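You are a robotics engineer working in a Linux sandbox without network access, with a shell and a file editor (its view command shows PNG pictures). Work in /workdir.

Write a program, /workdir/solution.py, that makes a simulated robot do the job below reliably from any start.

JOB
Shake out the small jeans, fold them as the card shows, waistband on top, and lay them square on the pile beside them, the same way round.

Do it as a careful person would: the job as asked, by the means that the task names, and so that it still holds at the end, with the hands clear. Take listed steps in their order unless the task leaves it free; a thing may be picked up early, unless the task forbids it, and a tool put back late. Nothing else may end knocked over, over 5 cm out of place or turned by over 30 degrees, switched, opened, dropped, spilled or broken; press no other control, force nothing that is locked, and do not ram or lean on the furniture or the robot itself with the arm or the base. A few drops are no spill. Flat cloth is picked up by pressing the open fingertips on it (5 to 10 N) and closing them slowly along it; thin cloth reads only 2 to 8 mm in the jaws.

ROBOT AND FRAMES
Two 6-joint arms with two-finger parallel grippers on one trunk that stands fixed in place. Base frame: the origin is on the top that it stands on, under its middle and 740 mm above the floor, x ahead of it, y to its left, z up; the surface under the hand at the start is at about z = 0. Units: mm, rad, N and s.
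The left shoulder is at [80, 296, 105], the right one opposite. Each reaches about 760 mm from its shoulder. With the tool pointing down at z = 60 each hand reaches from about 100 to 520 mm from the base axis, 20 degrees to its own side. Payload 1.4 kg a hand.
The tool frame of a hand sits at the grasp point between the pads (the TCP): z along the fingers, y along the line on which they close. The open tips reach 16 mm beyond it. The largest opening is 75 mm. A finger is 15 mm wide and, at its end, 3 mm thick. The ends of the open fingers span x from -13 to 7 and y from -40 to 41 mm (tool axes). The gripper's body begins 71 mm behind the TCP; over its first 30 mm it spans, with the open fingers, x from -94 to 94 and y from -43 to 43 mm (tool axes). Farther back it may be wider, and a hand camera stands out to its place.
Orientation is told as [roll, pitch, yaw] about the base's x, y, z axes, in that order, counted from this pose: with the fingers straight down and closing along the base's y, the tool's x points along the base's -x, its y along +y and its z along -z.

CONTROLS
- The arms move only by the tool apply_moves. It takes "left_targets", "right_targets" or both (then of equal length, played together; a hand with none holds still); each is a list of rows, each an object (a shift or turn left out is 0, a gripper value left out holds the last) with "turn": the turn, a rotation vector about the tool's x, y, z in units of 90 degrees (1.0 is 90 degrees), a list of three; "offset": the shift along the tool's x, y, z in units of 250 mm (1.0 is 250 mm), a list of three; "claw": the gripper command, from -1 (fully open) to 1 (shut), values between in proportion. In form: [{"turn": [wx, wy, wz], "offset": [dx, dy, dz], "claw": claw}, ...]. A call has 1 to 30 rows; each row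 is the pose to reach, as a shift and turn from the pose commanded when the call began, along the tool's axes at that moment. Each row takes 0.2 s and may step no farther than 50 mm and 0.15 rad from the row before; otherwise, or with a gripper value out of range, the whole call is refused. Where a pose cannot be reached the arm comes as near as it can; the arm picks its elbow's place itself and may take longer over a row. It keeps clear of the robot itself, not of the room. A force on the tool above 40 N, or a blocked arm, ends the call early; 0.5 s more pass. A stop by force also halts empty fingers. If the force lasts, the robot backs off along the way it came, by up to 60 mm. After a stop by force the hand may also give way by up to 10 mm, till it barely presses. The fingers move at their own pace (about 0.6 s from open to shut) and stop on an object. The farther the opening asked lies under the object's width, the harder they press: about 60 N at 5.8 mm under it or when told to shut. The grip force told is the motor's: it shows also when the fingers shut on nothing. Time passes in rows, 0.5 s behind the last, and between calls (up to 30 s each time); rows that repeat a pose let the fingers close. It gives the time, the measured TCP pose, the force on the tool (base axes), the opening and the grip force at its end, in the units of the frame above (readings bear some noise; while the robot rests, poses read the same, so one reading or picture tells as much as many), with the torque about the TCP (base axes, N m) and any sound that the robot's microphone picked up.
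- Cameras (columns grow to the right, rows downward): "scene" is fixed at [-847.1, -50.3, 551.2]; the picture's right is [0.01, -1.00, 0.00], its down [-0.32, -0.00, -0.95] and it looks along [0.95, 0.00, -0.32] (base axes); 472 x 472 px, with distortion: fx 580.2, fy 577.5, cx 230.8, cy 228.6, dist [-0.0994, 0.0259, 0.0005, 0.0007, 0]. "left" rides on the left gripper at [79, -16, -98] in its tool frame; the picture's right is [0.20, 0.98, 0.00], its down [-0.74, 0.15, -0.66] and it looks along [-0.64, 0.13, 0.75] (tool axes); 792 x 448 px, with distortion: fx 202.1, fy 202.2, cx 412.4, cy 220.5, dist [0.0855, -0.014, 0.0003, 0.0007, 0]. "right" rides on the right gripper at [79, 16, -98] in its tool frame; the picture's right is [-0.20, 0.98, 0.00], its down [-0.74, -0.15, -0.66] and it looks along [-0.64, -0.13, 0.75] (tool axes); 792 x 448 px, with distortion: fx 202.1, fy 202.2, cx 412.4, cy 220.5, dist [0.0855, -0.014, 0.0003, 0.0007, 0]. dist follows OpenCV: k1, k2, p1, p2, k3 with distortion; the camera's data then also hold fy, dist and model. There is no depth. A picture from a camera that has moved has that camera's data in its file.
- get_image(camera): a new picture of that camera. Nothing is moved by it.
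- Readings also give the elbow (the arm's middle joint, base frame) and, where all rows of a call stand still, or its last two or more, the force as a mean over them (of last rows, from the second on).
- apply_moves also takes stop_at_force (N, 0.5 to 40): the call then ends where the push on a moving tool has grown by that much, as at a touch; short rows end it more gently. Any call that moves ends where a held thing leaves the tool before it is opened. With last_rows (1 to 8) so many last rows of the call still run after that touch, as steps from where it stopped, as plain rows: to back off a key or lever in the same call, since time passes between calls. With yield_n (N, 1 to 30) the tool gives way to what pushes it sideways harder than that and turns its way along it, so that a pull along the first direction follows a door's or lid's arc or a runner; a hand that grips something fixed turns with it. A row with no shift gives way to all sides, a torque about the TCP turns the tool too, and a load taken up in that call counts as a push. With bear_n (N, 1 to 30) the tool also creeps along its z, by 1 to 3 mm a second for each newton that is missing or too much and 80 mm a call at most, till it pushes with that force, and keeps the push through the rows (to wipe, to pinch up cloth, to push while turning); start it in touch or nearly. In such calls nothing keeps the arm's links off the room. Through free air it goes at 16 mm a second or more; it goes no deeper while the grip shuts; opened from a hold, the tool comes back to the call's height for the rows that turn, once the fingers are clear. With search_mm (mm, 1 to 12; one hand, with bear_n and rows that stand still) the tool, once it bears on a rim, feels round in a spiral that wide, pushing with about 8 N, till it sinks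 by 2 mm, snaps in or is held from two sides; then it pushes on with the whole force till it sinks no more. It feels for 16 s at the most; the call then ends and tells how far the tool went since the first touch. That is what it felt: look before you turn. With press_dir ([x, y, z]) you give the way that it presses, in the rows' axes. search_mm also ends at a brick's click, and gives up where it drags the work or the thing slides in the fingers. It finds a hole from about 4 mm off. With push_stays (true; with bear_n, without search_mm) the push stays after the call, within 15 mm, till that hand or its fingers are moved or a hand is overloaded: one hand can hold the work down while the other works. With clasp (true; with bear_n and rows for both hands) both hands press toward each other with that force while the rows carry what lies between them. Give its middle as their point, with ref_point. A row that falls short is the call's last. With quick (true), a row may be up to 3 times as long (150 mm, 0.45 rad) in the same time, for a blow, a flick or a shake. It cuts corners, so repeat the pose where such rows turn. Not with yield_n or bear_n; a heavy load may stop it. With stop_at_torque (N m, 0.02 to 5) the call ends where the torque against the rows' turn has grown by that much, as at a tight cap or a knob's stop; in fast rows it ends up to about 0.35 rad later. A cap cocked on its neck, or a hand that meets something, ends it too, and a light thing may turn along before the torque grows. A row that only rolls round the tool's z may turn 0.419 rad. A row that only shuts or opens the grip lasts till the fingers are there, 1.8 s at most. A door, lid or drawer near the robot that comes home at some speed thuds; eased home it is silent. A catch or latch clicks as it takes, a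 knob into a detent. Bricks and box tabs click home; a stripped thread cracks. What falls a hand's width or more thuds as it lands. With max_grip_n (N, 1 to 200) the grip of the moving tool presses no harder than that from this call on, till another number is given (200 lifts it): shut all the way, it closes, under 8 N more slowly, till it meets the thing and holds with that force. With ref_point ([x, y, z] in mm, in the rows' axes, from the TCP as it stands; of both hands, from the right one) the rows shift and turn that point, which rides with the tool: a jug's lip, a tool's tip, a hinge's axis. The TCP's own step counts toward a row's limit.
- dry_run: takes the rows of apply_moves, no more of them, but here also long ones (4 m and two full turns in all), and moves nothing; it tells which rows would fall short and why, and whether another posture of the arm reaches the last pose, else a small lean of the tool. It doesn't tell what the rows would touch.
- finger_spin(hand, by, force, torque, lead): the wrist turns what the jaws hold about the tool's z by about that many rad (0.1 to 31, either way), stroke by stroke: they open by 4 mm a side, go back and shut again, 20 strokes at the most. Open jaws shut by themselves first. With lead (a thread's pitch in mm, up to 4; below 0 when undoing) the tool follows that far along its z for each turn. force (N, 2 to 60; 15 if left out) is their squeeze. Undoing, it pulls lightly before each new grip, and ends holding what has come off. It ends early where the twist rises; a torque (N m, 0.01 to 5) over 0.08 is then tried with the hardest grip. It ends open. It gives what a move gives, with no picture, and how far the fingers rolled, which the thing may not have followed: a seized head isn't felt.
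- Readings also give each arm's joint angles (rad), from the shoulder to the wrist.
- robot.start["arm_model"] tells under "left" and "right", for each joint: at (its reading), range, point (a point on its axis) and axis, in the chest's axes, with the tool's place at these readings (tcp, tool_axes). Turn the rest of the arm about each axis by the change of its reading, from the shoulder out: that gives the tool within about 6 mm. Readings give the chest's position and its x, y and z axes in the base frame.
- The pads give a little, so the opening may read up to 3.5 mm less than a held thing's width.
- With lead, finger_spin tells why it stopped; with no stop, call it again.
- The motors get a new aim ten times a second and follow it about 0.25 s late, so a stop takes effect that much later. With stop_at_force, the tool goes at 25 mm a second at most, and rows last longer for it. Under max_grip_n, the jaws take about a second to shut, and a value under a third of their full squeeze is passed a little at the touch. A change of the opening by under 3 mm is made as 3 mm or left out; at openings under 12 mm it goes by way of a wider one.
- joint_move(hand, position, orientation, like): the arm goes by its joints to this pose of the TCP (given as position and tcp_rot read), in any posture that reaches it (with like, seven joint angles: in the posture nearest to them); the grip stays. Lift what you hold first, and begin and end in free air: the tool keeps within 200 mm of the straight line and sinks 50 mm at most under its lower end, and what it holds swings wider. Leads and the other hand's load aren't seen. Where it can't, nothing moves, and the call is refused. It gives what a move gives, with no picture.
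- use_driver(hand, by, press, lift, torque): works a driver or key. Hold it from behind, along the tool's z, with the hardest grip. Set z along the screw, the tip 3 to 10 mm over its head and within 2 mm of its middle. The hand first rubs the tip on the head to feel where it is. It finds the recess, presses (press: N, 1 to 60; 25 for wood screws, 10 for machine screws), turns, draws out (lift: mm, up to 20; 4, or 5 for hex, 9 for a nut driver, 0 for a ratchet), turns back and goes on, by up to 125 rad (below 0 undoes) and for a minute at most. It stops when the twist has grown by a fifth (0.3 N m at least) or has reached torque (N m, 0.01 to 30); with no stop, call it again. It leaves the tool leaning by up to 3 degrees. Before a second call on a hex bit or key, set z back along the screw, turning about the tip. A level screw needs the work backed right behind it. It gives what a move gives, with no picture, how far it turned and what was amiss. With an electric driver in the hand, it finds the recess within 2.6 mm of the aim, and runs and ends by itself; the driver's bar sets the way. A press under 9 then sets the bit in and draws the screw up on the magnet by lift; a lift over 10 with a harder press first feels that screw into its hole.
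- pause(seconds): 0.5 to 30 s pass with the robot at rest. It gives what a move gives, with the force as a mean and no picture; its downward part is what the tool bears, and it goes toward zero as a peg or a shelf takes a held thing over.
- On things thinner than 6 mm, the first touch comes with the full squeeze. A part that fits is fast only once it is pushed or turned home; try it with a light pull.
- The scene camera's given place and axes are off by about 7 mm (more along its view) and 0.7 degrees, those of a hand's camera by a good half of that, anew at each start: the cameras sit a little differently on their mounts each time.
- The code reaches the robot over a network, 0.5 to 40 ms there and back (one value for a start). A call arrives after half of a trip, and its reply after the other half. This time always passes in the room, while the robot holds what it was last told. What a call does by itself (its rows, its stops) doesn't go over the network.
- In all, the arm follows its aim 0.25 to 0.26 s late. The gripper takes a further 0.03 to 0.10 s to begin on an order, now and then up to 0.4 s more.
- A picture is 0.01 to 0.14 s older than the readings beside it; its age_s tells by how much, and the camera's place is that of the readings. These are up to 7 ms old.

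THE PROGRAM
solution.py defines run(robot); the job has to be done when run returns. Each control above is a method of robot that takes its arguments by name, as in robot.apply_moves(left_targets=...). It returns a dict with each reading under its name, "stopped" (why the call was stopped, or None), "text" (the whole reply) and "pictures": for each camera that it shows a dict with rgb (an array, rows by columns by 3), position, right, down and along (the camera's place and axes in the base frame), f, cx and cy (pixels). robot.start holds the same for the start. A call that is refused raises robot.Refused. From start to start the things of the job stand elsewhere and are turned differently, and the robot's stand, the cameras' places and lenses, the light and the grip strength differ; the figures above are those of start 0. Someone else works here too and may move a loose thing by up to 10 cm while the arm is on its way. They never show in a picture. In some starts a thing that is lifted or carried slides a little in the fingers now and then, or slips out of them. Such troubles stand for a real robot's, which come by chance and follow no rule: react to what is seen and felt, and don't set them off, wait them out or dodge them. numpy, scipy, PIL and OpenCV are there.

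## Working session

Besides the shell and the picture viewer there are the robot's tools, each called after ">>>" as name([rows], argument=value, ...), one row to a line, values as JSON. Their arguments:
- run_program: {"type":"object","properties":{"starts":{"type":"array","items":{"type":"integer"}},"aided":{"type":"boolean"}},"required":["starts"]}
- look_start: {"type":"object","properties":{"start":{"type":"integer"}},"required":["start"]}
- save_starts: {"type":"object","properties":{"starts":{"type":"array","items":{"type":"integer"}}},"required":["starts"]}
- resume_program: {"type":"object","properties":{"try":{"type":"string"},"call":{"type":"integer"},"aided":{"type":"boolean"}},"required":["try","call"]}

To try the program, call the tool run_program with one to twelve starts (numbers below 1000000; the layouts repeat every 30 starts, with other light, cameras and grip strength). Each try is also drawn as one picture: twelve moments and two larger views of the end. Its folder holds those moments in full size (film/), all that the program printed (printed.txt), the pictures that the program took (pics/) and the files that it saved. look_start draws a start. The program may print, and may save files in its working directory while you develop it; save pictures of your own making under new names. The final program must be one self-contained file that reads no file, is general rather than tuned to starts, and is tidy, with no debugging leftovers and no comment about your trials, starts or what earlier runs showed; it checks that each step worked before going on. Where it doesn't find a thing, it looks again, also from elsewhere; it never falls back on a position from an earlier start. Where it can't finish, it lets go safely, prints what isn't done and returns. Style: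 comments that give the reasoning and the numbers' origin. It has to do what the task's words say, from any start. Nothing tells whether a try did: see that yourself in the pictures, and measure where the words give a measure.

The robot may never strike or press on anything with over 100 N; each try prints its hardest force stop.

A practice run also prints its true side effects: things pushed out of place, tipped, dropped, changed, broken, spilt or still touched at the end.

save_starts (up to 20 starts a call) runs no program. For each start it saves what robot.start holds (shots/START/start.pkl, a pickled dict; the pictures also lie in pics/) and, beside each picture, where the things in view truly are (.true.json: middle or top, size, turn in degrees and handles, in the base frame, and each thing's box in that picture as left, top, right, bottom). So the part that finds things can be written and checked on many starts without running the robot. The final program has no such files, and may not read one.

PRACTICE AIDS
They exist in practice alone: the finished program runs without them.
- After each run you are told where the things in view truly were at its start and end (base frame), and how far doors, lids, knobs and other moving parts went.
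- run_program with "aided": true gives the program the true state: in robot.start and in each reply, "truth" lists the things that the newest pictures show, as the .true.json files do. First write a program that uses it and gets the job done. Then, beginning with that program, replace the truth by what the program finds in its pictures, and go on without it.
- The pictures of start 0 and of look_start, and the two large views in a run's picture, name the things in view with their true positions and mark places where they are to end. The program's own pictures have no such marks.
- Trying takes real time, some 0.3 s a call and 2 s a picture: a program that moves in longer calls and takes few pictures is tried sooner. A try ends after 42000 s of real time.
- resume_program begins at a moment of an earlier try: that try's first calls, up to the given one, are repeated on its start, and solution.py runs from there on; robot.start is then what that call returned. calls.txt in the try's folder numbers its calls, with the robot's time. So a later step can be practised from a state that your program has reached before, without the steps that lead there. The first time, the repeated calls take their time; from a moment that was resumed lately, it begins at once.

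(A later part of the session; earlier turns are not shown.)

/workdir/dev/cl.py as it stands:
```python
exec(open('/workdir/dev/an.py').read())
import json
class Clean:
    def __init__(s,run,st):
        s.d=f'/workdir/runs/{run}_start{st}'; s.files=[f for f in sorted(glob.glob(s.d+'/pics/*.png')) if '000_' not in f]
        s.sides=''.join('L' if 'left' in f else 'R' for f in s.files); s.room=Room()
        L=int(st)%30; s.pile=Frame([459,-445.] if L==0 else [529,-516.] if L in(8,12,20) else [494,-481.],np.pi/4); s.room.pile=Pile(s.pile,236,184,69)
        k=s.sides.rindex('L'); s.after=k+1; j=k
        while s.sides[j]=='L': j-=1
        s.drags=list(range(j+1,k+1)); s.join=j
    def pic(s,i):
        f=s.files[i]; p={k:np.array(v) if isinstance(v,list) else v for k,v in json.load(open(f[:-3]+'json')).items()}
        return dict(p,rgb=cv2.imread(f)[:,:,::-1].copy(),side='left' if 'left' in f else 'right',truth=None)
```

>>> run_program(starts=[3918,3949,3980,4011,4042,4073,4104,4135,4166,4197,4228,4259])

```text
start 3918: the program ran to its end; ended at 223 s after 112 calls; force stops 0; side effects: none; picture: runs/069_start3918/film.png
truly, at the start (base frame, mm): small jeans middle [207.0, -163.0, 19.0], its own corners (two of the hem, then the upper outer ends) [[234.0, -453.0, 10.0], [304.0, -182.0, 5.0], [293.0, -188.0, 8.0], [194.0, -122.0, 2.0]], the middle of its top edge [275.0, -94.0, 3.0], 39% lying open; folded small jeans middle [494.0, -481.0, 64.0], turned -45.0 degrees; folded small jeans middle [484.0, -484.0, 39.0], turned -44.0 degrees; folded small jeans middle [495.0, -481.0, 13.0], turned -46.0 degrees; jeans folding card middle [532.0, -3.0, 133.0], turned -45.0 degrees
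truly, at the end (base frame, mm): small jeans middle [495.0, -469.0, 92.0], its own corners (two of the hem, then the upper outer ends) [[432.0, -495.0, 80.0], [439.0, -486.0, 86.0], [538.0, -364.0, 111.0], [521.0, -369.0, 101.0]], the middle of its top edge [620.0, -426.0, 102.0], 22% lying open; folded small jeans middle [494.0, -481.0, 64.0], turned -45.0 degrees; folded small jeans middle [484.0, -484.0, 39.0], turned -44.0 degrees; folded small jeans middle [495.0, -481.0, 13.0], turned -46.0 degrees; jeans folding card middle [532.0, -3.0, 133.0], turned -45.0 degrees

start 3949: the program ran to its end; ended at 246 s after 118 calls; force stops 0; side effects: none; picture: runs/069_start3949/film.png
truly, at the start (base frame, mm): small jeans middle [221.0, -106.0, 19.0], its own corners (two of the hem, then the upper outer ends) [[202.0, -396.0, 10.0], [314.0, -140.0, 5.0], [302.0, -144.0, 8.0], [215.0, -63.0, 2.0]], the middle of its top edge [299.0, -48.0, 3.0], 39% lying open; folded small jeans middle [494.0, -481.0, 64.0], turned -45.0 degrees; folded small jeans middle [484.0, -484.0, 39.0], turned -44.0 degrees; jeans folding card middle [399.0, 42.0, 133.0], turned -39.0 degrees; folded small jeans middle [495.0, -481.0, 13.0], turned -46.0 degrees
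truly, at the end (base frame, mm): small jeans middle [499.0, -478.0, 92.0], its own corners (two of the hem, then the upper outer ends) [[442.0, -497.0, 79.0], [431.0, -499.0, 79.0], [550.0, -377.0, 110.0], [556.0, -393.0, 97.0]], the middle of its top edge [630.0, -458.0, 95.0], 22% lying open; folded small jeans middle [494.0, -481.0, 64.0], turned -45.0 degrees; folded small jeans middle [484.0, -484.0, 39.0], turned -44.0 degrees; folded small jeans middle [495.0, -481.0, 13.0], turned -46.0 degrees; jeans folding card middle [399.0, 42.0, 133.0], turned -39.0 degrees

start 3980: the program ran to its end; ended at 219 s after 111 calls; force stops 0; side effects: none; picture: runs/069_start3980/film.png
truly, at the start (base frame, mm): small jeans middle [297.0, -219.0, 19.0], its own corners (two of the hem, then the upper outer ends) [[271.0, -509.0, 10.0], [389.0, -256.0, 5.0], [377.0, -259.0, 8.0], [292.0, -177.0, 2.0]], the middle of its top edge [377.0, -164.0, 3.0], 39% lying open; jeans folding card middle [536.0, -94.0, 133.0], turned -43.0 degrees; folded small jeans middle [529.0, -516.0, 64.0], turned -45.0 degrees; folded small jeans middle [520.0, -519.0, 39.0], turned -44.0 degrees; folded small jeans middle [531.0, -516.0, 13.0], turned -46.0 degrees
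truly, at the end (base frame, mm): small jeans middle [536.0, -511.0, 92.0], its own corners (two of the hem, then the upper outer ends) [[461.0, -539.0, 80.0], [448.0, -520.0, 79.0], [587.0, -411.0, 109.0], [579.0, -419.0, 99.0]], the middle of its top edge [669.0, -478.0, 90.0], 22% lying open; folded small jeans middle [529.0, -516.0, 64.0], turned -45.0 degrees; folded small jeans middle [520.0, -519.0, 39.0], turned -44.0 degrees; folded small jeans middle [531.0, -516.0, 13.0], turned -46.0 degrees

start 4011: the program ran to its end; ended at 224 s after 118 calls; force stops 0; side effects: none; picture: runs/069_start4011/film.png
truly, at the start (base frame, mm): small jeans middle [201.0, -65.0, 19.0], its own corners (two of the hem, then the upper outer ends) [[181.0, -355.0, 9.0], [293.0, -100.0, 5.0], [282.0, -103.0, 8.0], [196.0, -22.0, 2.0]], the middle of its top edge [280.0, -8.0, 4.0], 39% lying open; folded small jeans middle [494.0, -481.0, 64.0], turned -45.0 degrees; jeans folding card middle [505.0, -97.0, 133.0], turned -45.0 degrees; folded small jeans middle [484.0, -484.0, 39.0], turned -44.0 degrees; folded small jeans middle [495.0, -481.0, 13.0], turned -46.0 degrees
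truly, at the end (base frame, mm): small jeans middle [502.0, -477.0, 93.0], its own corners (two of the hem, then the upper outer ends) [[450.0, -516.0, 79.0], [459.0, -520.0, 83.0], [554.0, -379.0, 113.0], [552.0, -389.0, 103.0]], the middle of its top edge [626.0, -463.0, 105.0], 21% lying open; folded small jeans middle [494.0, -481.0, 64.0], turned -45.0 degrees; folded small jeans middle [484.0, -484.0, 39.0], turned -44.0 degrees; folded small jeans middle [495.0, -481.0, 13.0], turned -46.0 degrees

start 4042: the program ran to its end; ended at 319 s after 154 calls; force stops 0; side effects: none; picture: runs/069_start4042/film.png
truly, at the start (base frame, mm): small jeans middle [228.0, -111.0, 19.0], its own corners (two of the hem, then the upper outer ends) [[234.0, -402.0, 10.0], [323.0, -138.0, 5.0], [312.0, -142.0, 8.0], [219.0, -70.0, 2.0]], the middle of its top edge [301.0, -47.0, 3.0], 39% lying open; folded small jeans middle [494.0, -481.0, 64.0], turned -45.0 degrees; folded small jeans middle [484.0, -484.0, 39.0], turned -44.0 degrees; jeans folding card middle [532.0, -91.0, 133.0], turned -49.0 degrees; folded small jeans middle [495.0, -481.0, 13.0], turned -46.0 degrees
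truly, at the end (base frame, mm): small jeans middle [499.0, -479.0, 92.0], its own corners (two of the hem, then the upper outer ends) [[429.0, -475.0, 86.0], [472.0, -471.0, 85.0], [558.0, -377.0, 104.0], [537.0, -380.0, 95.0]], the middle of its top edge [612.0, -459.0, 102.0], 24% lying open; folded small jeans middle [494.0, -481.0, 64.0], turned -45.0 degrees; folded small jeans middle [484.0, -484.0, 39.0], turned -44.0 degrees; folded small jeans middle [495.0, -481.0, 13.0], turned -46.0 degrees

start 4073: the program ran to its end; ended at 249 s after 124 calls; force stops 0; side effects: none; picture: runs/069_start4073/film.png
truly, at the start (base frame, mm): small jeans middle [217.0, -116.0, 19.0], its own corners (two of the hem, then the upper outer ends) [[184.0, -405.0, 10.0], [308.0, -154.0, 5.0], [296.0, -157.0, 8.0], [213.0, -73.0, 2.0]], the middle of its top edge [298.0, -62.0, 3.0], 39% lying open; folded small jeans middle [494.0, -481.0, 64.0], turned -45.0 degrees; folded small jeans middle [484.0, -484.0, 39.0], turned -44.0 degrees; jeans folding card middle [556.0, -111.0, 133.0], turned -32.0 degrees; folded small jeans middle [495.0, -481.0, 13.0], turned -46.0 degrees
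truly, at the end (base frame, mm): small jeans middle [504.0, -482.0, 92.0], its own corners (two of the hem, then the upper outer ends) [[451.0, -497.0, 79.0], [439.0, -476.0, 79.0], [546.0, -372.0, 107.0], [529.0, -380.0, 100.0]], the middle of its top edge [631.0, -432.0, 92.0], 22% lying open; folded small jeans middle [494.0, -480.0, 64.0], turned -45.0 degrees; folded small jeans middle [485.0, -483.0, 39.0], turned -44.0 degrees; jeans folding card middle [557.0, -110.0, 133.0], turned -33.0 degrees; folded small jeans middle [496.0, -480.0, 13.0], turned -46.0 degrees
Not done: the jeans are not laid square on the pile; the jeans don't lie like the others.

start 4104: the program ran to its end; ended at 274 s after 134 calls; force stops 0; side effects: none; picture: runs/069_start4104/film.png
truly, at the start (base frame, mm): small jeans middle [217.0, -162.0, 19.0], its own corners (two of the hem, then the upper outer ends) [[269.0, -448.0, 10.0], [316.0, -172.0, 5.0], [305.0, -179.0, 8.0], [201.0, -122.0, 2.0]], the middle of its top edge [279.0, -87.0, 3.0], 39% lying open; folded small jeans middle [494.0, -481.0, 64.0], turned -45.0 degrees; jeans folding card middle [530.0, -110.0, 133.0], turned -50.0 degrees; folded small jeans middle [484.0, -484.0, 39.0], turned -44.0 degrees; folded small jeans middle [495.0, -481.0, 13.0], turned -46.0 degrees
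truly, at the end (base frame, mm): small jeans middle [504.0, -481.0, 92.0], its own corners (two of the hem, then the upper outer ends) [[419.0, -508.0, 82.0], [432.0, -516.0, 83.0], [551.0, -376.0, 107.0], [549.0, -376.0, 96.0]], the middle of its top edge [632.0, -451.0, 107.0], 22% lying open; folded small jeans middle [494.0, -481.0, 64.0], turned -45.0 degrees; folded small jeans middle [484.0, -484.0, 39.0], turned -44.0 degrees; folded small jeans middle [495.0, -481.0, 13.0], turned -46.0 degrees

start 4135: the program ran to its end; ended at 229 s after 112 calls; force stops 0; side effects: none; picture: runs/069_start4135/film.png
truly, at the start (base frame, mm): small jeans middle [253.0, -143.0, 19.0], its own corners (two of the hem, then the upper outer ends) [[298.0, -430.0, 10.0], [351.0, -156.0, 5.0], [341.0, -162.0, 8.0], [239.0, -102.0, 2.0]], the middle of its top edge [317.0, -69.0, 3.0], 39% lying open; folded small jeans middle [494.0, -481.0, 64.0], turned -45.0 degrees; folded small jeans middle [484.0, -484.0, 39.0], turned -44.0 degrees; folded small jeans middle [495.0, -481.0, 13.0], turned -46.0 degrees; jeans folding card middle [540.0, -47.0, 133.0], turned -50.0 degrees
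truly, at the end (base frame, mm): small jeans middle [498.0, -480.0, 92.0], its own corners (two of the hem, then the upper outer ends) [[434.0, -496.0, 85.0], [442.0, -500.0, 83.0], [559.0, -380.0, 110.0], [548.0, -390.0, 98.0]], the middle of its top edge [626.0, -466.0, 87.0], 23% lying open; folded small jeans middle [494.0, -481.0, 64.0], turned -45.0 degrees; folded small jeans middle [484.0, -484.0, 39.0], turned -44.0 degrees; folded small jeans middle [495.0, -481.0, 13.0], turned -46.0 degrees

start 4166: the program ran to its end; ended at 215 s after 108 calls; force stops 0; side effects: none; picture: runs/069_start4166/film.png
truly, at the start (base frame, mm): small jeans middle [200.0, -177.0, 19.0], its own corners (two of the hem, then the upper outer ends) [[151.0, -464.0, 10.0], [288.0, -220.0, 5.0], [276.0, -223.0, 8.0], [198.0, -134.0, 2.0]], the middle of its top edge [283.0, -127.0, 3.0], 39% lying open; folded small jeans middle [494.0, -481.0, 64.0], turned -45.0 degrees; folded small jeans middle [484.0, -484.0, 39.0], turned -44.0 degrees; folded small jeans middle [495.0, -481.0, 13.0], turned -46.0 degrees; jeans folding card middle [545.0, -67.0, 133.0], turned -41.0 degrees
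truly, at the end (base frame, mm): small jeans middle [495.0, -484.0, 93.0], its own corners (two of the hem, then the upper outer ends) [[427.0, -494.0, 79.0], [433.0, -480.0, 82.0], [550.0, -383.0, 111.0], [536.0, -387.0, 101.0]], the middle of its top edge [625.0, -451.0, 86.0], 23% lying open; folded small jeans middle [494.0, -481.0, 64.0], turned -45.0 degrees; folded small jeans middle [484.0, -484.0, 39.0], turned -44.0 degrees; folded small jeans middle [495.0, -481.0, 13.0], turned -46.0 degrees

start 4197: the program ran to its end; ended at 220 s after 114 calls; force stops 0; side effects: none; picture: runs/069_start4197/film.png
truly, at the start (base frame, mm): small jeans middle [196.0, -109.0, 19.0], its own corners (two of the hem, then the upper outer ends) [[179.0, -400.0, 10.0], [289.0, -143.0, 5.0], [277.0, -147.0, 8.0], [190.0, -67.0, 2.0]], the middle of its top edge [274.0, -51.0, 3.0], 39% lying open; folded small jeans middle [494.0, -481.0, 64.0], turned -45.0 degrees; folded small jeans middle [484.0, -484.0, 39.0], turned -44.0 degrees; folded small jeans middle [495.0, -481.0, 13.0], turned -46.0 degrees; jeans folding card middle [436.0, 13.0, 133.0], turned -57.0 degrees
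truly, at the end (base frame, mm): small jeans middle [502.0, -476.0, 92.0], its own corners (two of the hem, then the upper outer ends) [[433.0, -494.0, 79.0], [436.0, -483.0, 84.0], [536.0, -367.0, 116.0], [537.0, -377.0, 98.0]], the middle of its top edge [625.0, -427.0, 105.0], 22% lying open; folded small jeans middle [494.0, -481.0, 64.0], turned -45.0 degrees; folded small jeans middle [484.0, -484.0, 39.0], turned -44.0 degrees; folded small jeans middle [495.0, -481.0, 13.0], turned -46.0 degrees; jeans folding card middle [436.0, 13.0, 133.0], turned -57.0 degrees

start 4228: the program ran to its end; ended at 228 s after 117 calls; force stops 0; side effects: none; picture: runs/069_start4228/film.png
truly, at the start (base frame, mm): small jeans middle [241.0, -109.0, 19.0], its own corners (two of the hem, then the upper outer ends) [[214.0, -399.0, 10.0], [333.0, -146.0, 5.0], [321.0, -149.0, 8.0], [236.0, -67.0, 2.0]], the middle of its top edge [321.0, -54.0, 3.0], 39% lying open; folded small jeans middle [494.0, -481.0, 64.0], turned -45.0 degrees; folded small jeans middle [484.0, -484.0, 39.0], turned -44.0 degrees; jeans folding card middle [411.0, 52.0, 133.0], turned -36.0 degrees; folded small jeans middle [495.0, -481.0, 13.0], turned -46.0 degrees
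truly, at the end (base frame, mm): small jeans middle [495.0, -476.0, 91.0], its own corners (two of the hem, then the upper outer ends) [[429.0, -483.0, 80.0], [439.0, -488.0, 84.0], [556.0, -382.0, 110.0], [543.0, -383.0, 102.0]], the middle of its top edge [626.0, -456.0, 89.0], 23% lying open; folded small jeans middle [494.0, -481.0, 64.0], turned -45.0 degrees; folded small jeans middle [484.0, -484.0, 39.0], turned -44.0 degrees; folded small jeans middle [495.0, -481.0, 13.0], turned -46.0 degrees; jeans folding card middle [411.0, 52.0, 133.0], turned -36.0 degrees

start 4259: the program ran to its end; ended at 214 s after 108 calls; force stops 0; side effects: none; picture: runs/069_start4259/film.png
truly, at the start (base frame, mm): small jeans middle [236.0, -154.0, 19.0], its own corners (two of the hem, then the upper outer ends) [[158.0, -435.0, 10.0], [319.0, -207.0, 5.0], [307.0, -208.0, 8.0], [239.0, -111.0, 2.0]], the middle of its top edge [324.0, -114.0, 3.0], 39% lying open; folded small jeans middle [494.0, -481.0, 64.0], turned -45.0 degrees; folded small jeans middle [484.0, -484.0, 39.0], turned -44.0 degrees; jeans folding card middle [394.0, 41.0, 133.0], turned -39.0 degrees; folded small jeans middle [495.0, -481.0, 13.0], turned -46.0 degrees
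truly, at the end (base frame, mm): small jeans middle [500.0, -477.0, 92.0], its own corners (two of the hem, then the upper outer ends) [[423.0, -474.0, 79.0], [450.0, -482.0, 83.0], [555.0, -378.0, 106.0], [544.0, -394.0, 99.0]], the middle of its top edge [631.0, -456.0, 91.0], 23% lying open; folded small jeans middle [494.0, -481.0, 64.0], turned -45.0 degrees; folded small jeans middle [484.0, -484.0, 39.0], turned -44.0 degrees; folded small jeans middle [495.0, -481.0, 13.0], turned -46.0 degrees; jeans folding card middle [394.0, 41.0, 133.0], turned -39.0 degrees
```

```bash
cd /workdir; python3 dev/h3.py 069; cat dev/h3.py
```

```text
3918 pile [-1, -3, 0, 240, 188] packet x [-118, 131] y [-78, 90] box [246, 177] turn [2]
3949 pile [-3, -1, 0, 240, 188] packet x [-114, 120] y [-82, 90] box [238, 176] turn [-2]
3980 pile [-2, -4, 0, 238, 186] packet x [-111, 127] y [-87, 95] box [238, 187] turn [1]
4011 pile [-6, -2, 0, 238, 186] packet x [-109, 119] y [-79, 95] box [231, 171] turn [-4]
4042 pile [0, -2, 0, 238, 186] packet x [-123, 123] y [-87, 95] box [248, 186] turn [0]
4073 pile [0, -3, 0, 238, 188] packet x [-127, 131] y [-96, 89] box [250, 189] turn [7]
4104 pile [-2, -1, 0, 238, 188] packet x [-109, 125] y [-88, 92] box [239, 185] turn [0]
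4135 pile [-2, 0, 0, 238, 186] packet x [-119, 121] y [-83, 89] box [242, 176] turn [-1]
4166 pile [-5, 0, 0, 240, 186] packet x [-130, 118] y [-85, 89] box [250, 178] turn [2]
4197 pile [-3, -1, 0, 240, 188] packet x [-120, 134] y [-84, 90] box [246, 180] turn [6]
4228 pile [-3, -1, 0, 240, 188] packet x [-122, 118] y [-78, 96] box [244, 175] turn [-3]
4259 pile [-1, -1, 0, 240, 188] packet x [-120, 124] y [-84, 88] box [246, 176] turn [-1]
# clean run: calibrated end view with the pile's true outline; sizes and edge offsets
exec(open('/workdir/dev/cl.py').read())
def joints_of(a,p,q0):
    f=lambda q:np.r_[a.camera_on(*a.reading_at(q))[0]-p['position'],200*(a.camera_on(*a.reading_at(q))[1]-axes_of(p)).ravel()]
    return least_squares(f,q0).x
def cal(T):
    fn=T.d.replace('runs/','tmp/cal_')+'.pkl'; a=Linkage('right')
    if os.path.exists(fn): a.bias,a.shift,a.mount,a.cast=pickle.load(open(fn,'rb')); return a
    f=T.d+'/pics/000_right.png'; p0={k:np.array(v) if isinstance(v,list) else v for k,v in json.load(open(f[:-3]+'json')).items()}; p0=dict(p0,rgb=cv2.imread(f)[:,:,::-1].copy(),side='right')
    P=[p0]+[T.pic(i) for i in range(4)]
    for p,q in zip(P,[np.array([0,.4,-.3,-.14,0,0])]+RIGHT_VIEWS): p['joints']=joints_of(a,p,np.array(q))
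    calibrate(a,P); pickle.dump((a.bias,a.shift,a.mount,a.cast),open(fn,'wb')); return a
def true_pic(T,a,i):
    p=T.pic(i); p['joints']=joints_of(a,p,np.array(RIGHT_VIEWS[1])); return dict(corrected(a,p,0.,0.,a.mount),cast=a.cast)
if __name__=='__main__':
  run=sys.argv[1]; ims=[]; S=1.4
  for st in sys.argv[2:] or starts(run):
    T=Clean(run,st); a=cal(T); T.room.card=Card(TABLE.moved(380,400),230.); T.room.pile=None
    pile=find_pile(T.room,true_pic(T,a,T.after),T.pile.origin,69.); T.room.pile=pile; p=true_pic(T,a,-1)
    pts=nearest(patches(T.room,Chart(p,100.).denim),pile.middle.origin); x,y=pile.middle.of(pts); F=find_packet(T.room,p)
    print(st,'pile',I(*T.pile.of(pile.middle.origin),np.degrees(pile.middle.angle-T.pile.angle),pile.length,pile.width),'packet x',I(np.percentile(x,[.2,99.8])),'y',I(np.percentile(y,[.2,99.8])),'box',I(box(pts)[1:]),'turn',I(np.degrees(F.angle-pile.middle.angle)))
    im=view(p,pile.middle.moved(0,0,180),(-165,165),(-130,130),100,S)
    for g,c in((0,(0,255,0)),(25,(0,0,255))): cv2.rectangle(im,(int((165-120-g)*S),int((130-93-g)*S)),(int((165+120+g)*S),int((130+93+g)*S)),c,1)
    cv2.rectangle(im,(int((165-95)*S),int((130-68)*S)),(int((165+95)*S),int((130+68)*S)),(0,0,255),1)
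    ims.append((im,st))
  sheet(ims,4)
```

View /workdir/tmp/a.png

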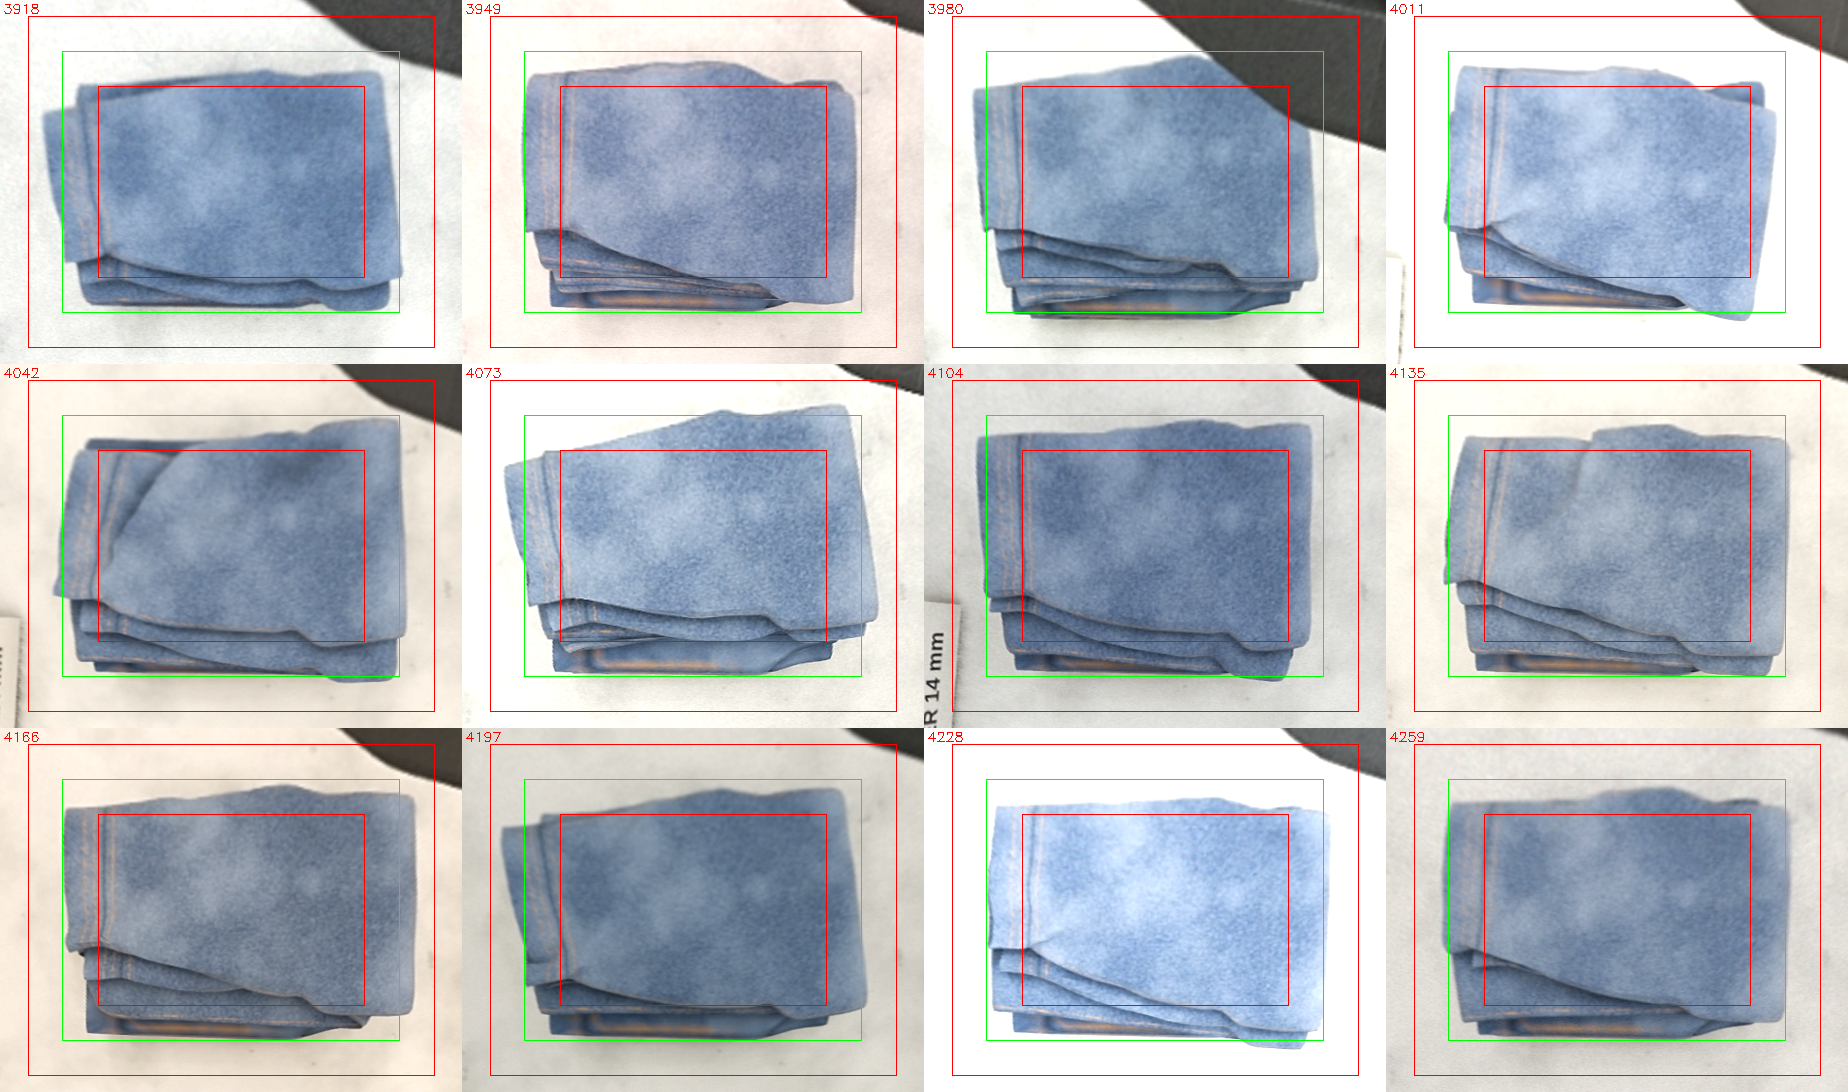

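View /workdir/runs/069_start4042/film.png

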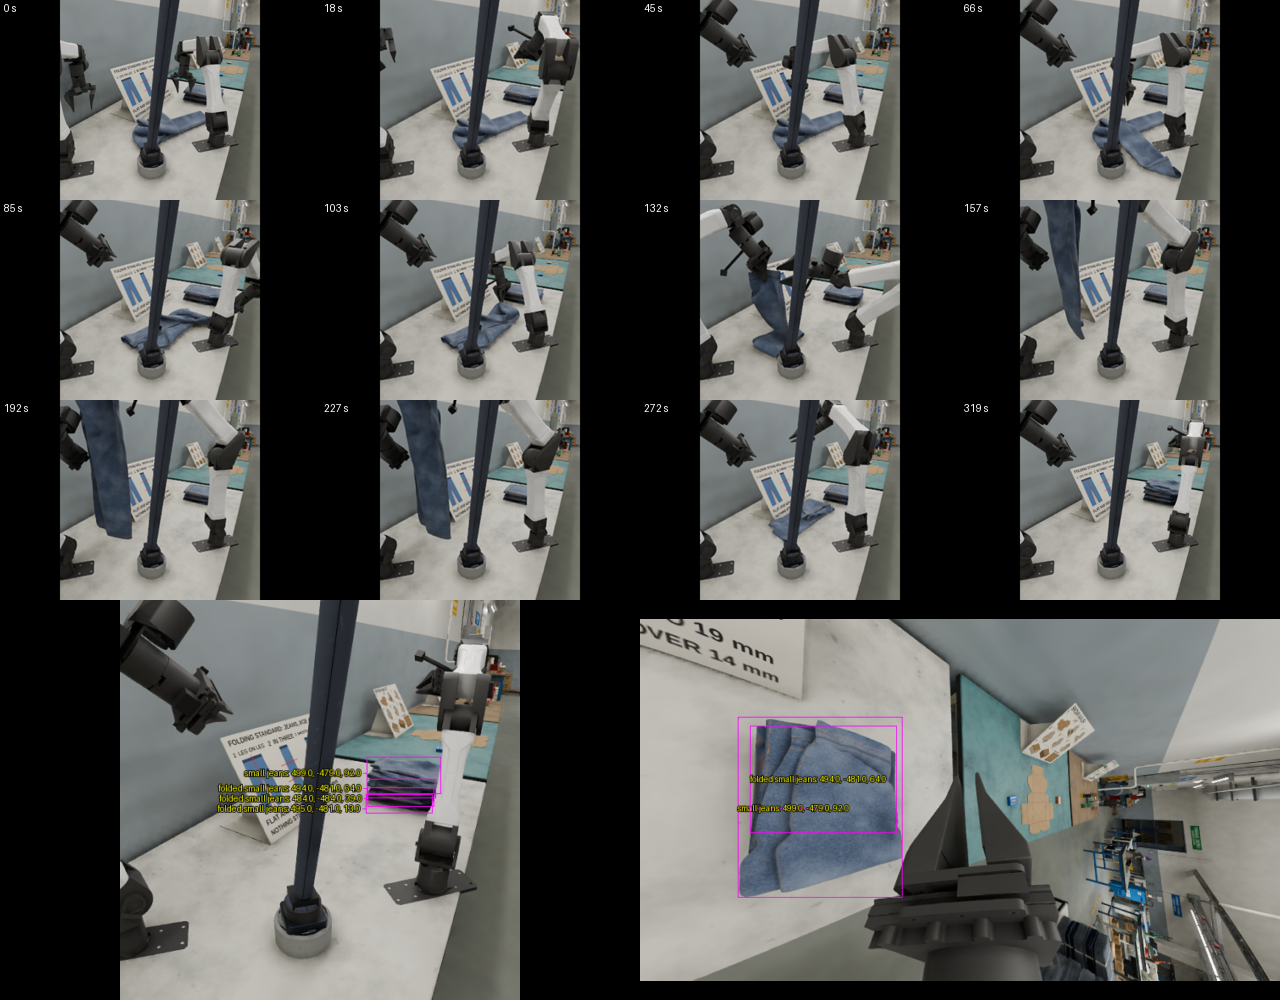

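```bash
cd /workdir; sed -n 850,1180p solution.py
```

```text
# ------------------------------------------------------------------ gripping
# A way to pinch cloth off the table. One fingertip presses on it at the spot, at this height, and stays there. The
# other begins an opening away along the spot's x, lower by drop (tilting the tool by up to so many degrees), and
# sweeps the cloth in. The hand stands still once the jaws are a bunch apart. hand turns the tool about the grip.
Grip = namedtuple("Grip", "spot height opening drop tilt bunch force hand")


def jaws(grip, width, above=0.0, weights=100.0, slack=0.5, tilt=None):
    """The knot for a grip's jaws at this width."""
    if tilt is None:
        tilt = min(np.degrees(np.arcsin(min(grip.drop / width, 1.0))), grip.tilt)
    turn = grip.spot.closing(0, -tilt)
    return Knot(grip.spot.at(0, 0, grip.height + above) + turn[:, 1] * width / 2, turn @ grip.hand, weights, slack)


def closing(grip):
    """Openings and knots that shut a grip slowly; the fingers trail their order by 3 mm."""
    return [(w, jaws(grip, max(w + 3, grip.bunch))) for w in np.r_[np.arange(grip.opening - 8, 0, -8.0), 0.0, 0.0]]


def touch_down(arm, q, force):
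    """From just above a posture, come down to it and press. Returns the trim found on the way."""
    trim = arm.settle()
    arm.play([arm.shifted(q, 10 * UP) + trim, q + trim, arm.pressing(q + trim, force - 1)])
    return trim


def stroke(arm, postures, openings, force):
    """Work the jaws while the fingertips press. A slight wiggle keeps each row from waiting for the fingers."""
    arm.play([(arm.pressing(arm.shifted(q, 0.7 * (-1) ** k * arm.pose_at(q)[1][:, 0]), force), opening)
              for k, (q, opening) in enumerate(zip(postures, openings))])


def lifting(grip):
    return [jaws(grip, grip.bunch, 5, 30, 1), jaws(grip, grip.bunch, 45, 5, 2)]


def pinch(arm, grip, chart, then, thickness=1.5):
    """Make a grip and return the way on, up and through the knots then.

    Returns None if the cloth has left its place in the chart, or if the jaws don't get this thickness of it.
    """
    down = [jaws(grip, grip.opening, *how) for how in ((85, (4, 1, 1), 4), (40, 20, 1), (0, 60, 1))]
    way = plan(arm, down + lifting(grip) + then)
    openings, knots = zip(*closing(grip))
    q = steer(arm, [jaws(grip, grip.opening), *knots], way[2][-1])
    arm.play(arm.way_to(way[0][-1], PEEK, 70.0))
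    if changed(chart, Chart(arm.picture(), chart.height), grip.spot.origin) > 0.08:
        return None
    arm.play([(way[1][-1], grip.opening)] + [arm.shifted(q[0], 22 * UP)] * 2)
    trim = touch_down(arm, q[0], grip.force)
    stroke(arm, q[1:] + trim, openings, grip.force)
    if arm.width > thickness:
        return way[3:]
    # Back the way the jaws came: opened on the spot, a finger might slide under the cloth and hook it.
    arm.play([(arm.shifted(q[0] + trim, up * UP), 40) for up in (8, 14, 40, 70)])
    return None


def leaving(knot, opening=FULL_OPEN):
    """Knots for let_go: the hand gives way upward, draws the fingers out along themselves (so they drag nothing), rises."""
    _, across, along = knot.turn.T
    tip = knot.tip + across * np.sign(across[2]) * (FULL_OPEN - opening) / 2
    return [Knot(tip - back * along + up * UP, knot.turn, weights, slack)
            for back, up, weights, slack in ((0, 5, 3, 1.5), (20, 8, 3, 2), (75, 17, 3, 2), (75, 75, 0.3, 6))]


def let_go(arm, way, opening):
    """Open as far as there is room under the lower finger; then the upper one opens fully, or the cloth might wedge."""
    arm.play([(arm.shifted(arm.aim, 5 * UP), opening)] * 2 + [(way[0][-1], FULL_OPEN)] * 3)
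    arm.follow(way[1:], 27)


def check_hold(arm):
    if arm.width < 1.2:     # shut on nothing, the jaws read 0; one layer of denim reads 2
        raise Trouble("the jeans slipped out of the hand")


def shake(arm):
    """Two quick dips of a hand's breadth drop the creases out of what hangs from the hand."""
    high, low = arm.aim, arm.shifted(arm.aim, -70 * UP)
    arm.play([low, low, high, high] * 2 + [high] * 2, quick=True)
    check_hold(arm)


# ------------------------------------------------------------------ step 1: looking round
# Postures (see Q_LOW) from which the cameras see the table from 40 cm up, well over the card. They differ in
# every wrist joint, as the calibration needs. The right hand's second one looks down on the table's right end.
RIGHT_VIEWS = [(-0.35, -0.4, 0, -0.22, -0.25, 1.9), (-0.67, 0.48, -0.82, -0.52, -0.63, 1.45),
               (0.19, -0.37, 0.19, -0.15, -0.62, 0.25), (0.5, -0.4, 0, -0.22, -0.25, 1.9)]
LEFT_VIEWS = [(-0.6, -0.4, 0, -0.22, 0.25, -1.9), (-1.15, -0.4, 0, -0.22, 0.25, -1.9),
              (-1.2, -0.37, 0.19, -0.15, 0.62, -0.25), (-1.25, -0.45, 0, -0.22, -0.25, 1.9)]
LEFT_RAISED = np.array([-0.05, -0.45, -0.2, -0.2, 0, -0.2])     # drawn in above its own base
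LEFT_WATCHING = (-1.05, -0.57, -0.01, -0.29, 0.05, 2.0)         # beside the card, looking along its foot
LEFT_ASIDE = (-0.58, -0.66, 0.14, -0.34, -0.35, 1.95)           # 9 cm farther off, out of the hanging jeans' way


def leave_wall(left):
    """The left hand starts between the wall and the card's end: it backs out, wrist first, before it rises."""
    out = left.reach(left.tip + TABLE.at(-80, -20, 20), wrist_angles(left.joints) - [0.15, 0, 0])
    try:
        left.follow([np.clip(out, Q_LOW, Q_HIGH), LEFT_RAISED])
    except Trouble:     # it brushed the wall
        left.follow([left.shifted(left.joints, TABLE.at(-30, -40, 20)), LEFT_RAISED])


def calibrated_views(arm, views, known=()):
    pics = [arm.first_picture]
    for nudge in (0.0, 0.1):
        for view in views:
            arm.go(np.array(view) + nudge * np.array([1, 0, -1, 0, 1, 0]))
            pics.append(arm.picture())
        fitted = calibrate(arm, pics, known)
        if fitted is not None:
            return fitted[1:]
    raise Trouble("the %s hand's camera could not be calibrated" % arm.side)


def survey(left, right):
    """Calibrate both hands and find the card and the pile. Returns the points of the heap."""
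    room = right.room
    leave_wall(left)
    near = calibrated_views(right, RIGHT_VIEWS)
    right.go(RIGHT_VIEWS[0])
    pics = near + calibrated_views(left, LEFT_VIEWS, near)
    room.card = find_card(pics) or look_for(right, TABLE.area((150, 600), (250, 350), 130),
                                            lambda pic: find_card(pics + [pic]), "the card")
    left.go(LEFT_WATCHING)

    def sort_out(pic):
        pieces = cloth_in(room, near + [pic])
        if len(pieces) > 1:
            place = pieces[0].mean(0)
            room.pile = find_pile(room, pic, place, pile_top(near, place))
        return max(pieces[1:], key=len) if room.pile else None

    heap = sort_out(near.pop(1))
    return look_for(right, TABLE.area((300, 800), (-150, 150), 0), sort_out, "the pile") if heap is None else heap


def watch(left):
    """A picture of the working place, from the left hand."""
    left.go(LEFT_WATCHING)
    return left.picture()


def look_at_jeans(arm, points, height, read):
    """A new chart of the jeans that were last seen at these points, their points now, and what read makes of both."""
    def find(pic):
        chart = Chart(pic, height)
        pieces = loose_cloth(arm.room, chart)
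        found = read(chart, max(pieces, key=len)) if pieces else None
        return found and (chart, max(pieces, key=len), found)

    middle, long, wide = box(points)
    return look_for(arm, middle.area((-long / 2, long / 2), (-wide / 2, wide / 2), 10), find, "the pair of jeans")


# ------------------------------------------------------------------ step 2: shaking out
def work_axes(room, needed=630):
    """The table's axes, shifted to the left if the pile leaves less than the needed stretch of x free."""
    return TABLE.moved(np.clip(TABLE.of(room.pile.middle.origin)[0] - room.pile.width / 2 - needed, -50, 0), 0)


def hanging(room, x, y, z, towards, rise, weights=(3, 1, 1), slack=6):
    """A knot for the hand that holds one corner of the band, with the jaws one over the other."""
    return Knot(work_axes(room).at(x, y, z), TABLE.pointing(towards, rise, 90), weights, slack)


NIP = 22                                # along the band from its corner: enough for a 15 mm finger, too little to pucker
ALOFT = (140, 85, 670, 95, 10, 2)       # by a corner, the jeans hang 625 mm long, and the arm sags 25 mm


def peel(arm, heap):
    """One leg lies folded across the waistband: take it by its tip and lay it back, away from the band.

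    Returns where the band's corner should then lie. The distances are those of jeans dropped in this way.
    """
    for _ in range(3):
        chart, heap, axes = look_at_jeans(arm, heap, 8.0, lambda chart, points: heap_axes(points))
        tip = Frame(outermost(heap[axes.of(heap)[0] < 60], axes.moved(0, 0, -66).x, 6), axes.angle)
        # The leg unfolds at 110 degrees, but the arm's base may stand there. 255 mm out it is still slack.
        ends = [axes.moved(25, 10, 110 + off).at(255, 0) for off in sorted(range(-60, 61, 3), key=abs)]
        over, end = axes.at(42, 18), max(ends, key=lambda place: min(length(place - arm.base), 178))
        swing = np.clip(np.degrees(bearing(end - arm.base) - bearing(over - arm.base)), -70, 70)
        back = [Knot(place + z * UP, axes.closing(k * swing), (0.6, 0.1, 0.2), slack) for place, z, k, slack in
                ((over, 300, 0, 10), ((over + end) / 2, 220, 0.5, 15), (end, 85, 1, 10), (end, 150, 1, 15))]
        way = pinch(arm, Grip(tip.moved(-40, 53), 6, FULL_OPEN, 0, 0, FULL_OPEN, 7, np.eye(3)), chart, back)
        if way:
            arm.follow(way[:-1], 40)
            arm.play([(arm.aim, 50)] * 2 + arm.paced(way[-1:]))
            return axes.moved(-22, -80, -10)
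    raise Trouble("the upper leg could not be gripped")


def take_corner(arm, corner):
    """Nip the waistband's free corner, where it is folded at the side seam, and hang the jeans from it."""
    def find(pic):
        chart = Chart(pic, 8.0)
        found = find_corner(nearest(loose_cloth(room, chart), corner.origin), corner)
        return found and (chart, found)

    room = arm.room
    aloft = hanging(room, *ALOFT)
    for bite in (NIP, NIP + 3, NIP + 6):       # a deeper bite holds more surely, but puckers the band
        chart, corner = look_for(arm, corner.area((-40, 180), (-30, 90), 5), find, "the waistband")
        turn = np.degrees(corner.angle - TABLE.angle)
        up = [hanging(room, *work_axes(room).of(corner.origin + k * (aloft.tip - corner.origin)), z, towards, rise, 0.4, 11)
              for k, z, towards, rise in ((0.25, 178, turn, -65), (0.65, 455, (turn + 95) / 2, -15))]
        way = pinch(arm, Grip(corner.moved(bite, 14, 180), 4, bite + 24, 1.5, 15, 5.6, 6, HALF_TURN), chart, up + [aloft])
        if way:
            return arm.follow(way)
    raise Trouble("the waistband could not be gripped")


# ------------------------------------------------------------------ step 3: leg on leg
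# Two ways to lay the waist out, as knots (see hanging). The jeans are drawn along the table till the band's lower corner,
# 200 mm under the hand, meets it; the hand then draws the band towards the robot, so that this corner trails out flat.
LAYS = [[(220, 115, 480, 110, -10), (380, 130, 350, 110, -45), (520, 130, 235, 120, -70), (505, 20, 170, 120, -70),
         (480, -80, 110, 105, -60), (470, -170, 35, 90, -50)],
        [(200, 105, 480, 60, -10), (350, 120, 340, 50, -50), (480, 135, 200, 60, -80), (430, 40, 150, 70, -75),
         (420, -70, 110, 80, -60), (470, -170, 35, 90, -50)]]
BACK_ALOFT = [(430, -20, 250, 90, -50, 0.5, 10), (300, 60, 480, 85, -10, 0.5, 10), ALOFT]


def free_corner(room, pic, hand):
    """The band's far corner after a lay, 205 mm from the hand, unless it is tucked under: then the outline is blunt there."""
    axes = work_axes(room)
    points = nearest(loose_cloth(room, Chart(pic, 9.0)), axes.at(350, 0))
    points = points[abs(axes.of(points)[0] - 460) < 130]
    if len(points):
        corner = outermost(points, axes.moved(0, 0, 45).x, 2)
        if abs(length((corner - hand)[:2]) - 205) < 50 and opening_angle(points, corner) < 118:
            return corner


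def spread(arm, lay):
    """Shake the jeans and lay their waist out flat, keeping hold. Returns the place of the band's other corner."""
    room = arm.room
    shake(arm)
    way = arm.plan([hanging(room, *k, 0.5, 11) for k in lay[:2]] + [hanging(room, *k) for k in lay[2:-1]]
                   + [hanging(room, *lay[-1], (10, 2, 2), 3)])
    arm.follow(way[:3], 38)
    arm.follow(way[3:], 32)
    check_hold(arm)
    return free_corner(room, watch(arm.other), arm.tip)


def side_seam(room, pic, guess, height=8.0):
    """The band's lower corner in a picture from just above it, as axes: x down the side seam, y along the band."""
    chart = Chart(pic, height)
    # In the hand's shade the denim is as dark as the fingers, but bluer.
    denim = chart.blue > np.where(chart.light > 0.2, 0.14, 0.18)
    points = Chart.POINTS[ndimage.binary_opening(denim, iterations=2) & off_pile(room, chart)]
    near = points[length(points - guess.origin) < 55]
    if len(near) < 30:
        return guess
    corner = Frame(outermost(near, guess.moved(0, 0, -130).x, 3), guess.angle)
    # On a ring round the corner, the cloth begins at the seam. 45 mm down, the hip has flared out by 4 degrees.
    x, y = corner.of(points[abs(length(points - corner.origin) - 45) < 5])
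    angles = np.degrees(np.arctan2(y, x)[x > abs(y)])
    return corner.moved(0, 0, np.clip(np.percentile(angles, 1) + 4, -25, 25)) if len(angles) else corner


PIN = (16, 16)          # how far inside the lower corner to aim; it stands off the table, so it seems farther than it is
PINNED = (10, 17)       # the fingers should rest as far inside it as they have come to lie inside the held one
BOTH_HALVES = 3.5       # half of the band, two layers, reads 3 mm when flat in the jaws; both halves read 4 or more


def fold_over(arm, corner):
    """Carry the held corner over the other one. Returns the spot to press it on, with x towards the side seam."""
    # As the band is folded over, the lower corner rolls outward by some 25 mm and swivels: keep looking at it on the way.
    start = arm.here.tip * [1, 1, 0]
    seam = Frame(corner + TABLE.at(0, 25), bearing(corner - start) + np.radians(80))
    for arc in (((0.15, 75, -25, (8, 0.3, 0.3), 5), (0.55, 105, 0, (8, 0.3, 0.3), 5)),
                ((0.8, 85, 0, (8, 0.3, 0.3), 4), (0.94, 55, 0, (20, 2, 2), 2)), ((0.98, 52, 0, (20, 2, 2), 2),)):
        arm.follow(arm.plan([Knot(start + k * (seam.at(*PIN) - start) + z * UP, TABLE.closing(95 - 20 * k, -tilt), *how)
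                             for k, z, tilt, *how in arc]), 30)
        seam = side_seam(arm.room, arm.picture(), seam)
    return seam.moved(*PIN, -85)


def join_corners(arm, spot):
    """Press the held corner on the other one and grip both. Tells whether the jaws hold both.

    Let go, the fold would spring back. So one finger keeps it pinned while the other reaches past the lower corner.
    """
    for leeway in (3, 4, np.inf):       # 10 mm between the corners would put the hems 50 mm apart
        grip = Grip(spot, 8, 48, 6, 22, 11, 6, np.eye(3))
        wide = np.r_[np.arange(16, grip.opening - 3, 9.0), grip.opening]
        reach = [(w, jaws(grip, w - 3, tilt=tilt)) for w, tilt in zip(wide, np.linspace(-3, -9, len(wide)))]
        reach += [(grip.opening, jaws(grip, grip.opening, tilt=tilt)) for tilt in (0, None)]
        openings, knots = zip(*reach, *closing(grip))
        q = steer(arm, [jaws(grip, 4, tilt=0), *knots, *lifting(grip)], arm.aim)
        above = arm.shifted(q[0], 24 * UP)
        arm.play(arm.paced([above], 20) + [above])
        pressed = q[1:-2] + touch_down(arm, q[0], grip.force)
        # Level with the fingertips, the lower corner is seen true to them, whatever the calibration has missed.
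        wanted = Frame(arm.tip, spot.angle).moved(0, 0, 90).moved(-PINNED[0], -PINNED[1])
        off = side_seam(arm.room, arm.picture(), wanted, arm.tip[2] + 2).origin - wanted.origin
        if length(off) < leeway:
            break
        spot = Frame(spot.origin + off * min(1, 14 / length(off)), spot.angle)
    stroke(arm, pressed[:len(reach)], openings, grip.force)
    stroke(arm, pressed[len(reach):], openings[len(reach):], grip.force)
    arm.follow([q[-2:]])
    check_hold(arm)
    return arm.width > BOTH_HALVES


def holding(frame, x, y, z, towards, rise, roll=0, weights=(1, 3, 1), slack=3):
    """A knot for a hand that holds the halved band upright, with the jaws side by side."""
    return Knot(frame.at(x, y, z), frame.pointing(towards, rise, roll), weights, slack)


# Up between the pile and the card, then over to the mast, where the arm reaches highest (see holding). The fingers rise
# and turn as the band does when the weight comes to hang under its corner, so that the grip doesn't kink it.
HOIST = [(445, 130, 400, 75, -10, 0, 0.5, 12), (325, 135, 620, 95, 22, 0, 0.5, 10), (16, 150, 665, 140, 28)]


def hoist(arm):
    """Hang the jeans by the joined corners, so that leg falls on leg. Tells whether both corners stayed in the jaws."""
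    arm.other.go(LEFT_ASIDE)
    # The hand first leans away from the pile, so that the wrist unwinds the right way round.
    away = Knot(arm.here.tip + TABLE.at(-30, -8, 100), TABLE.closing(85, -15) @ turn_about(1, np.radians(-27)), 0.5, 8)
    arm.follow(arm.plan([away] + [holding(TABLE, *k) for k in HOIST]))
    check_hold(arm)
    return arm.width > BOTH_HALVES
```

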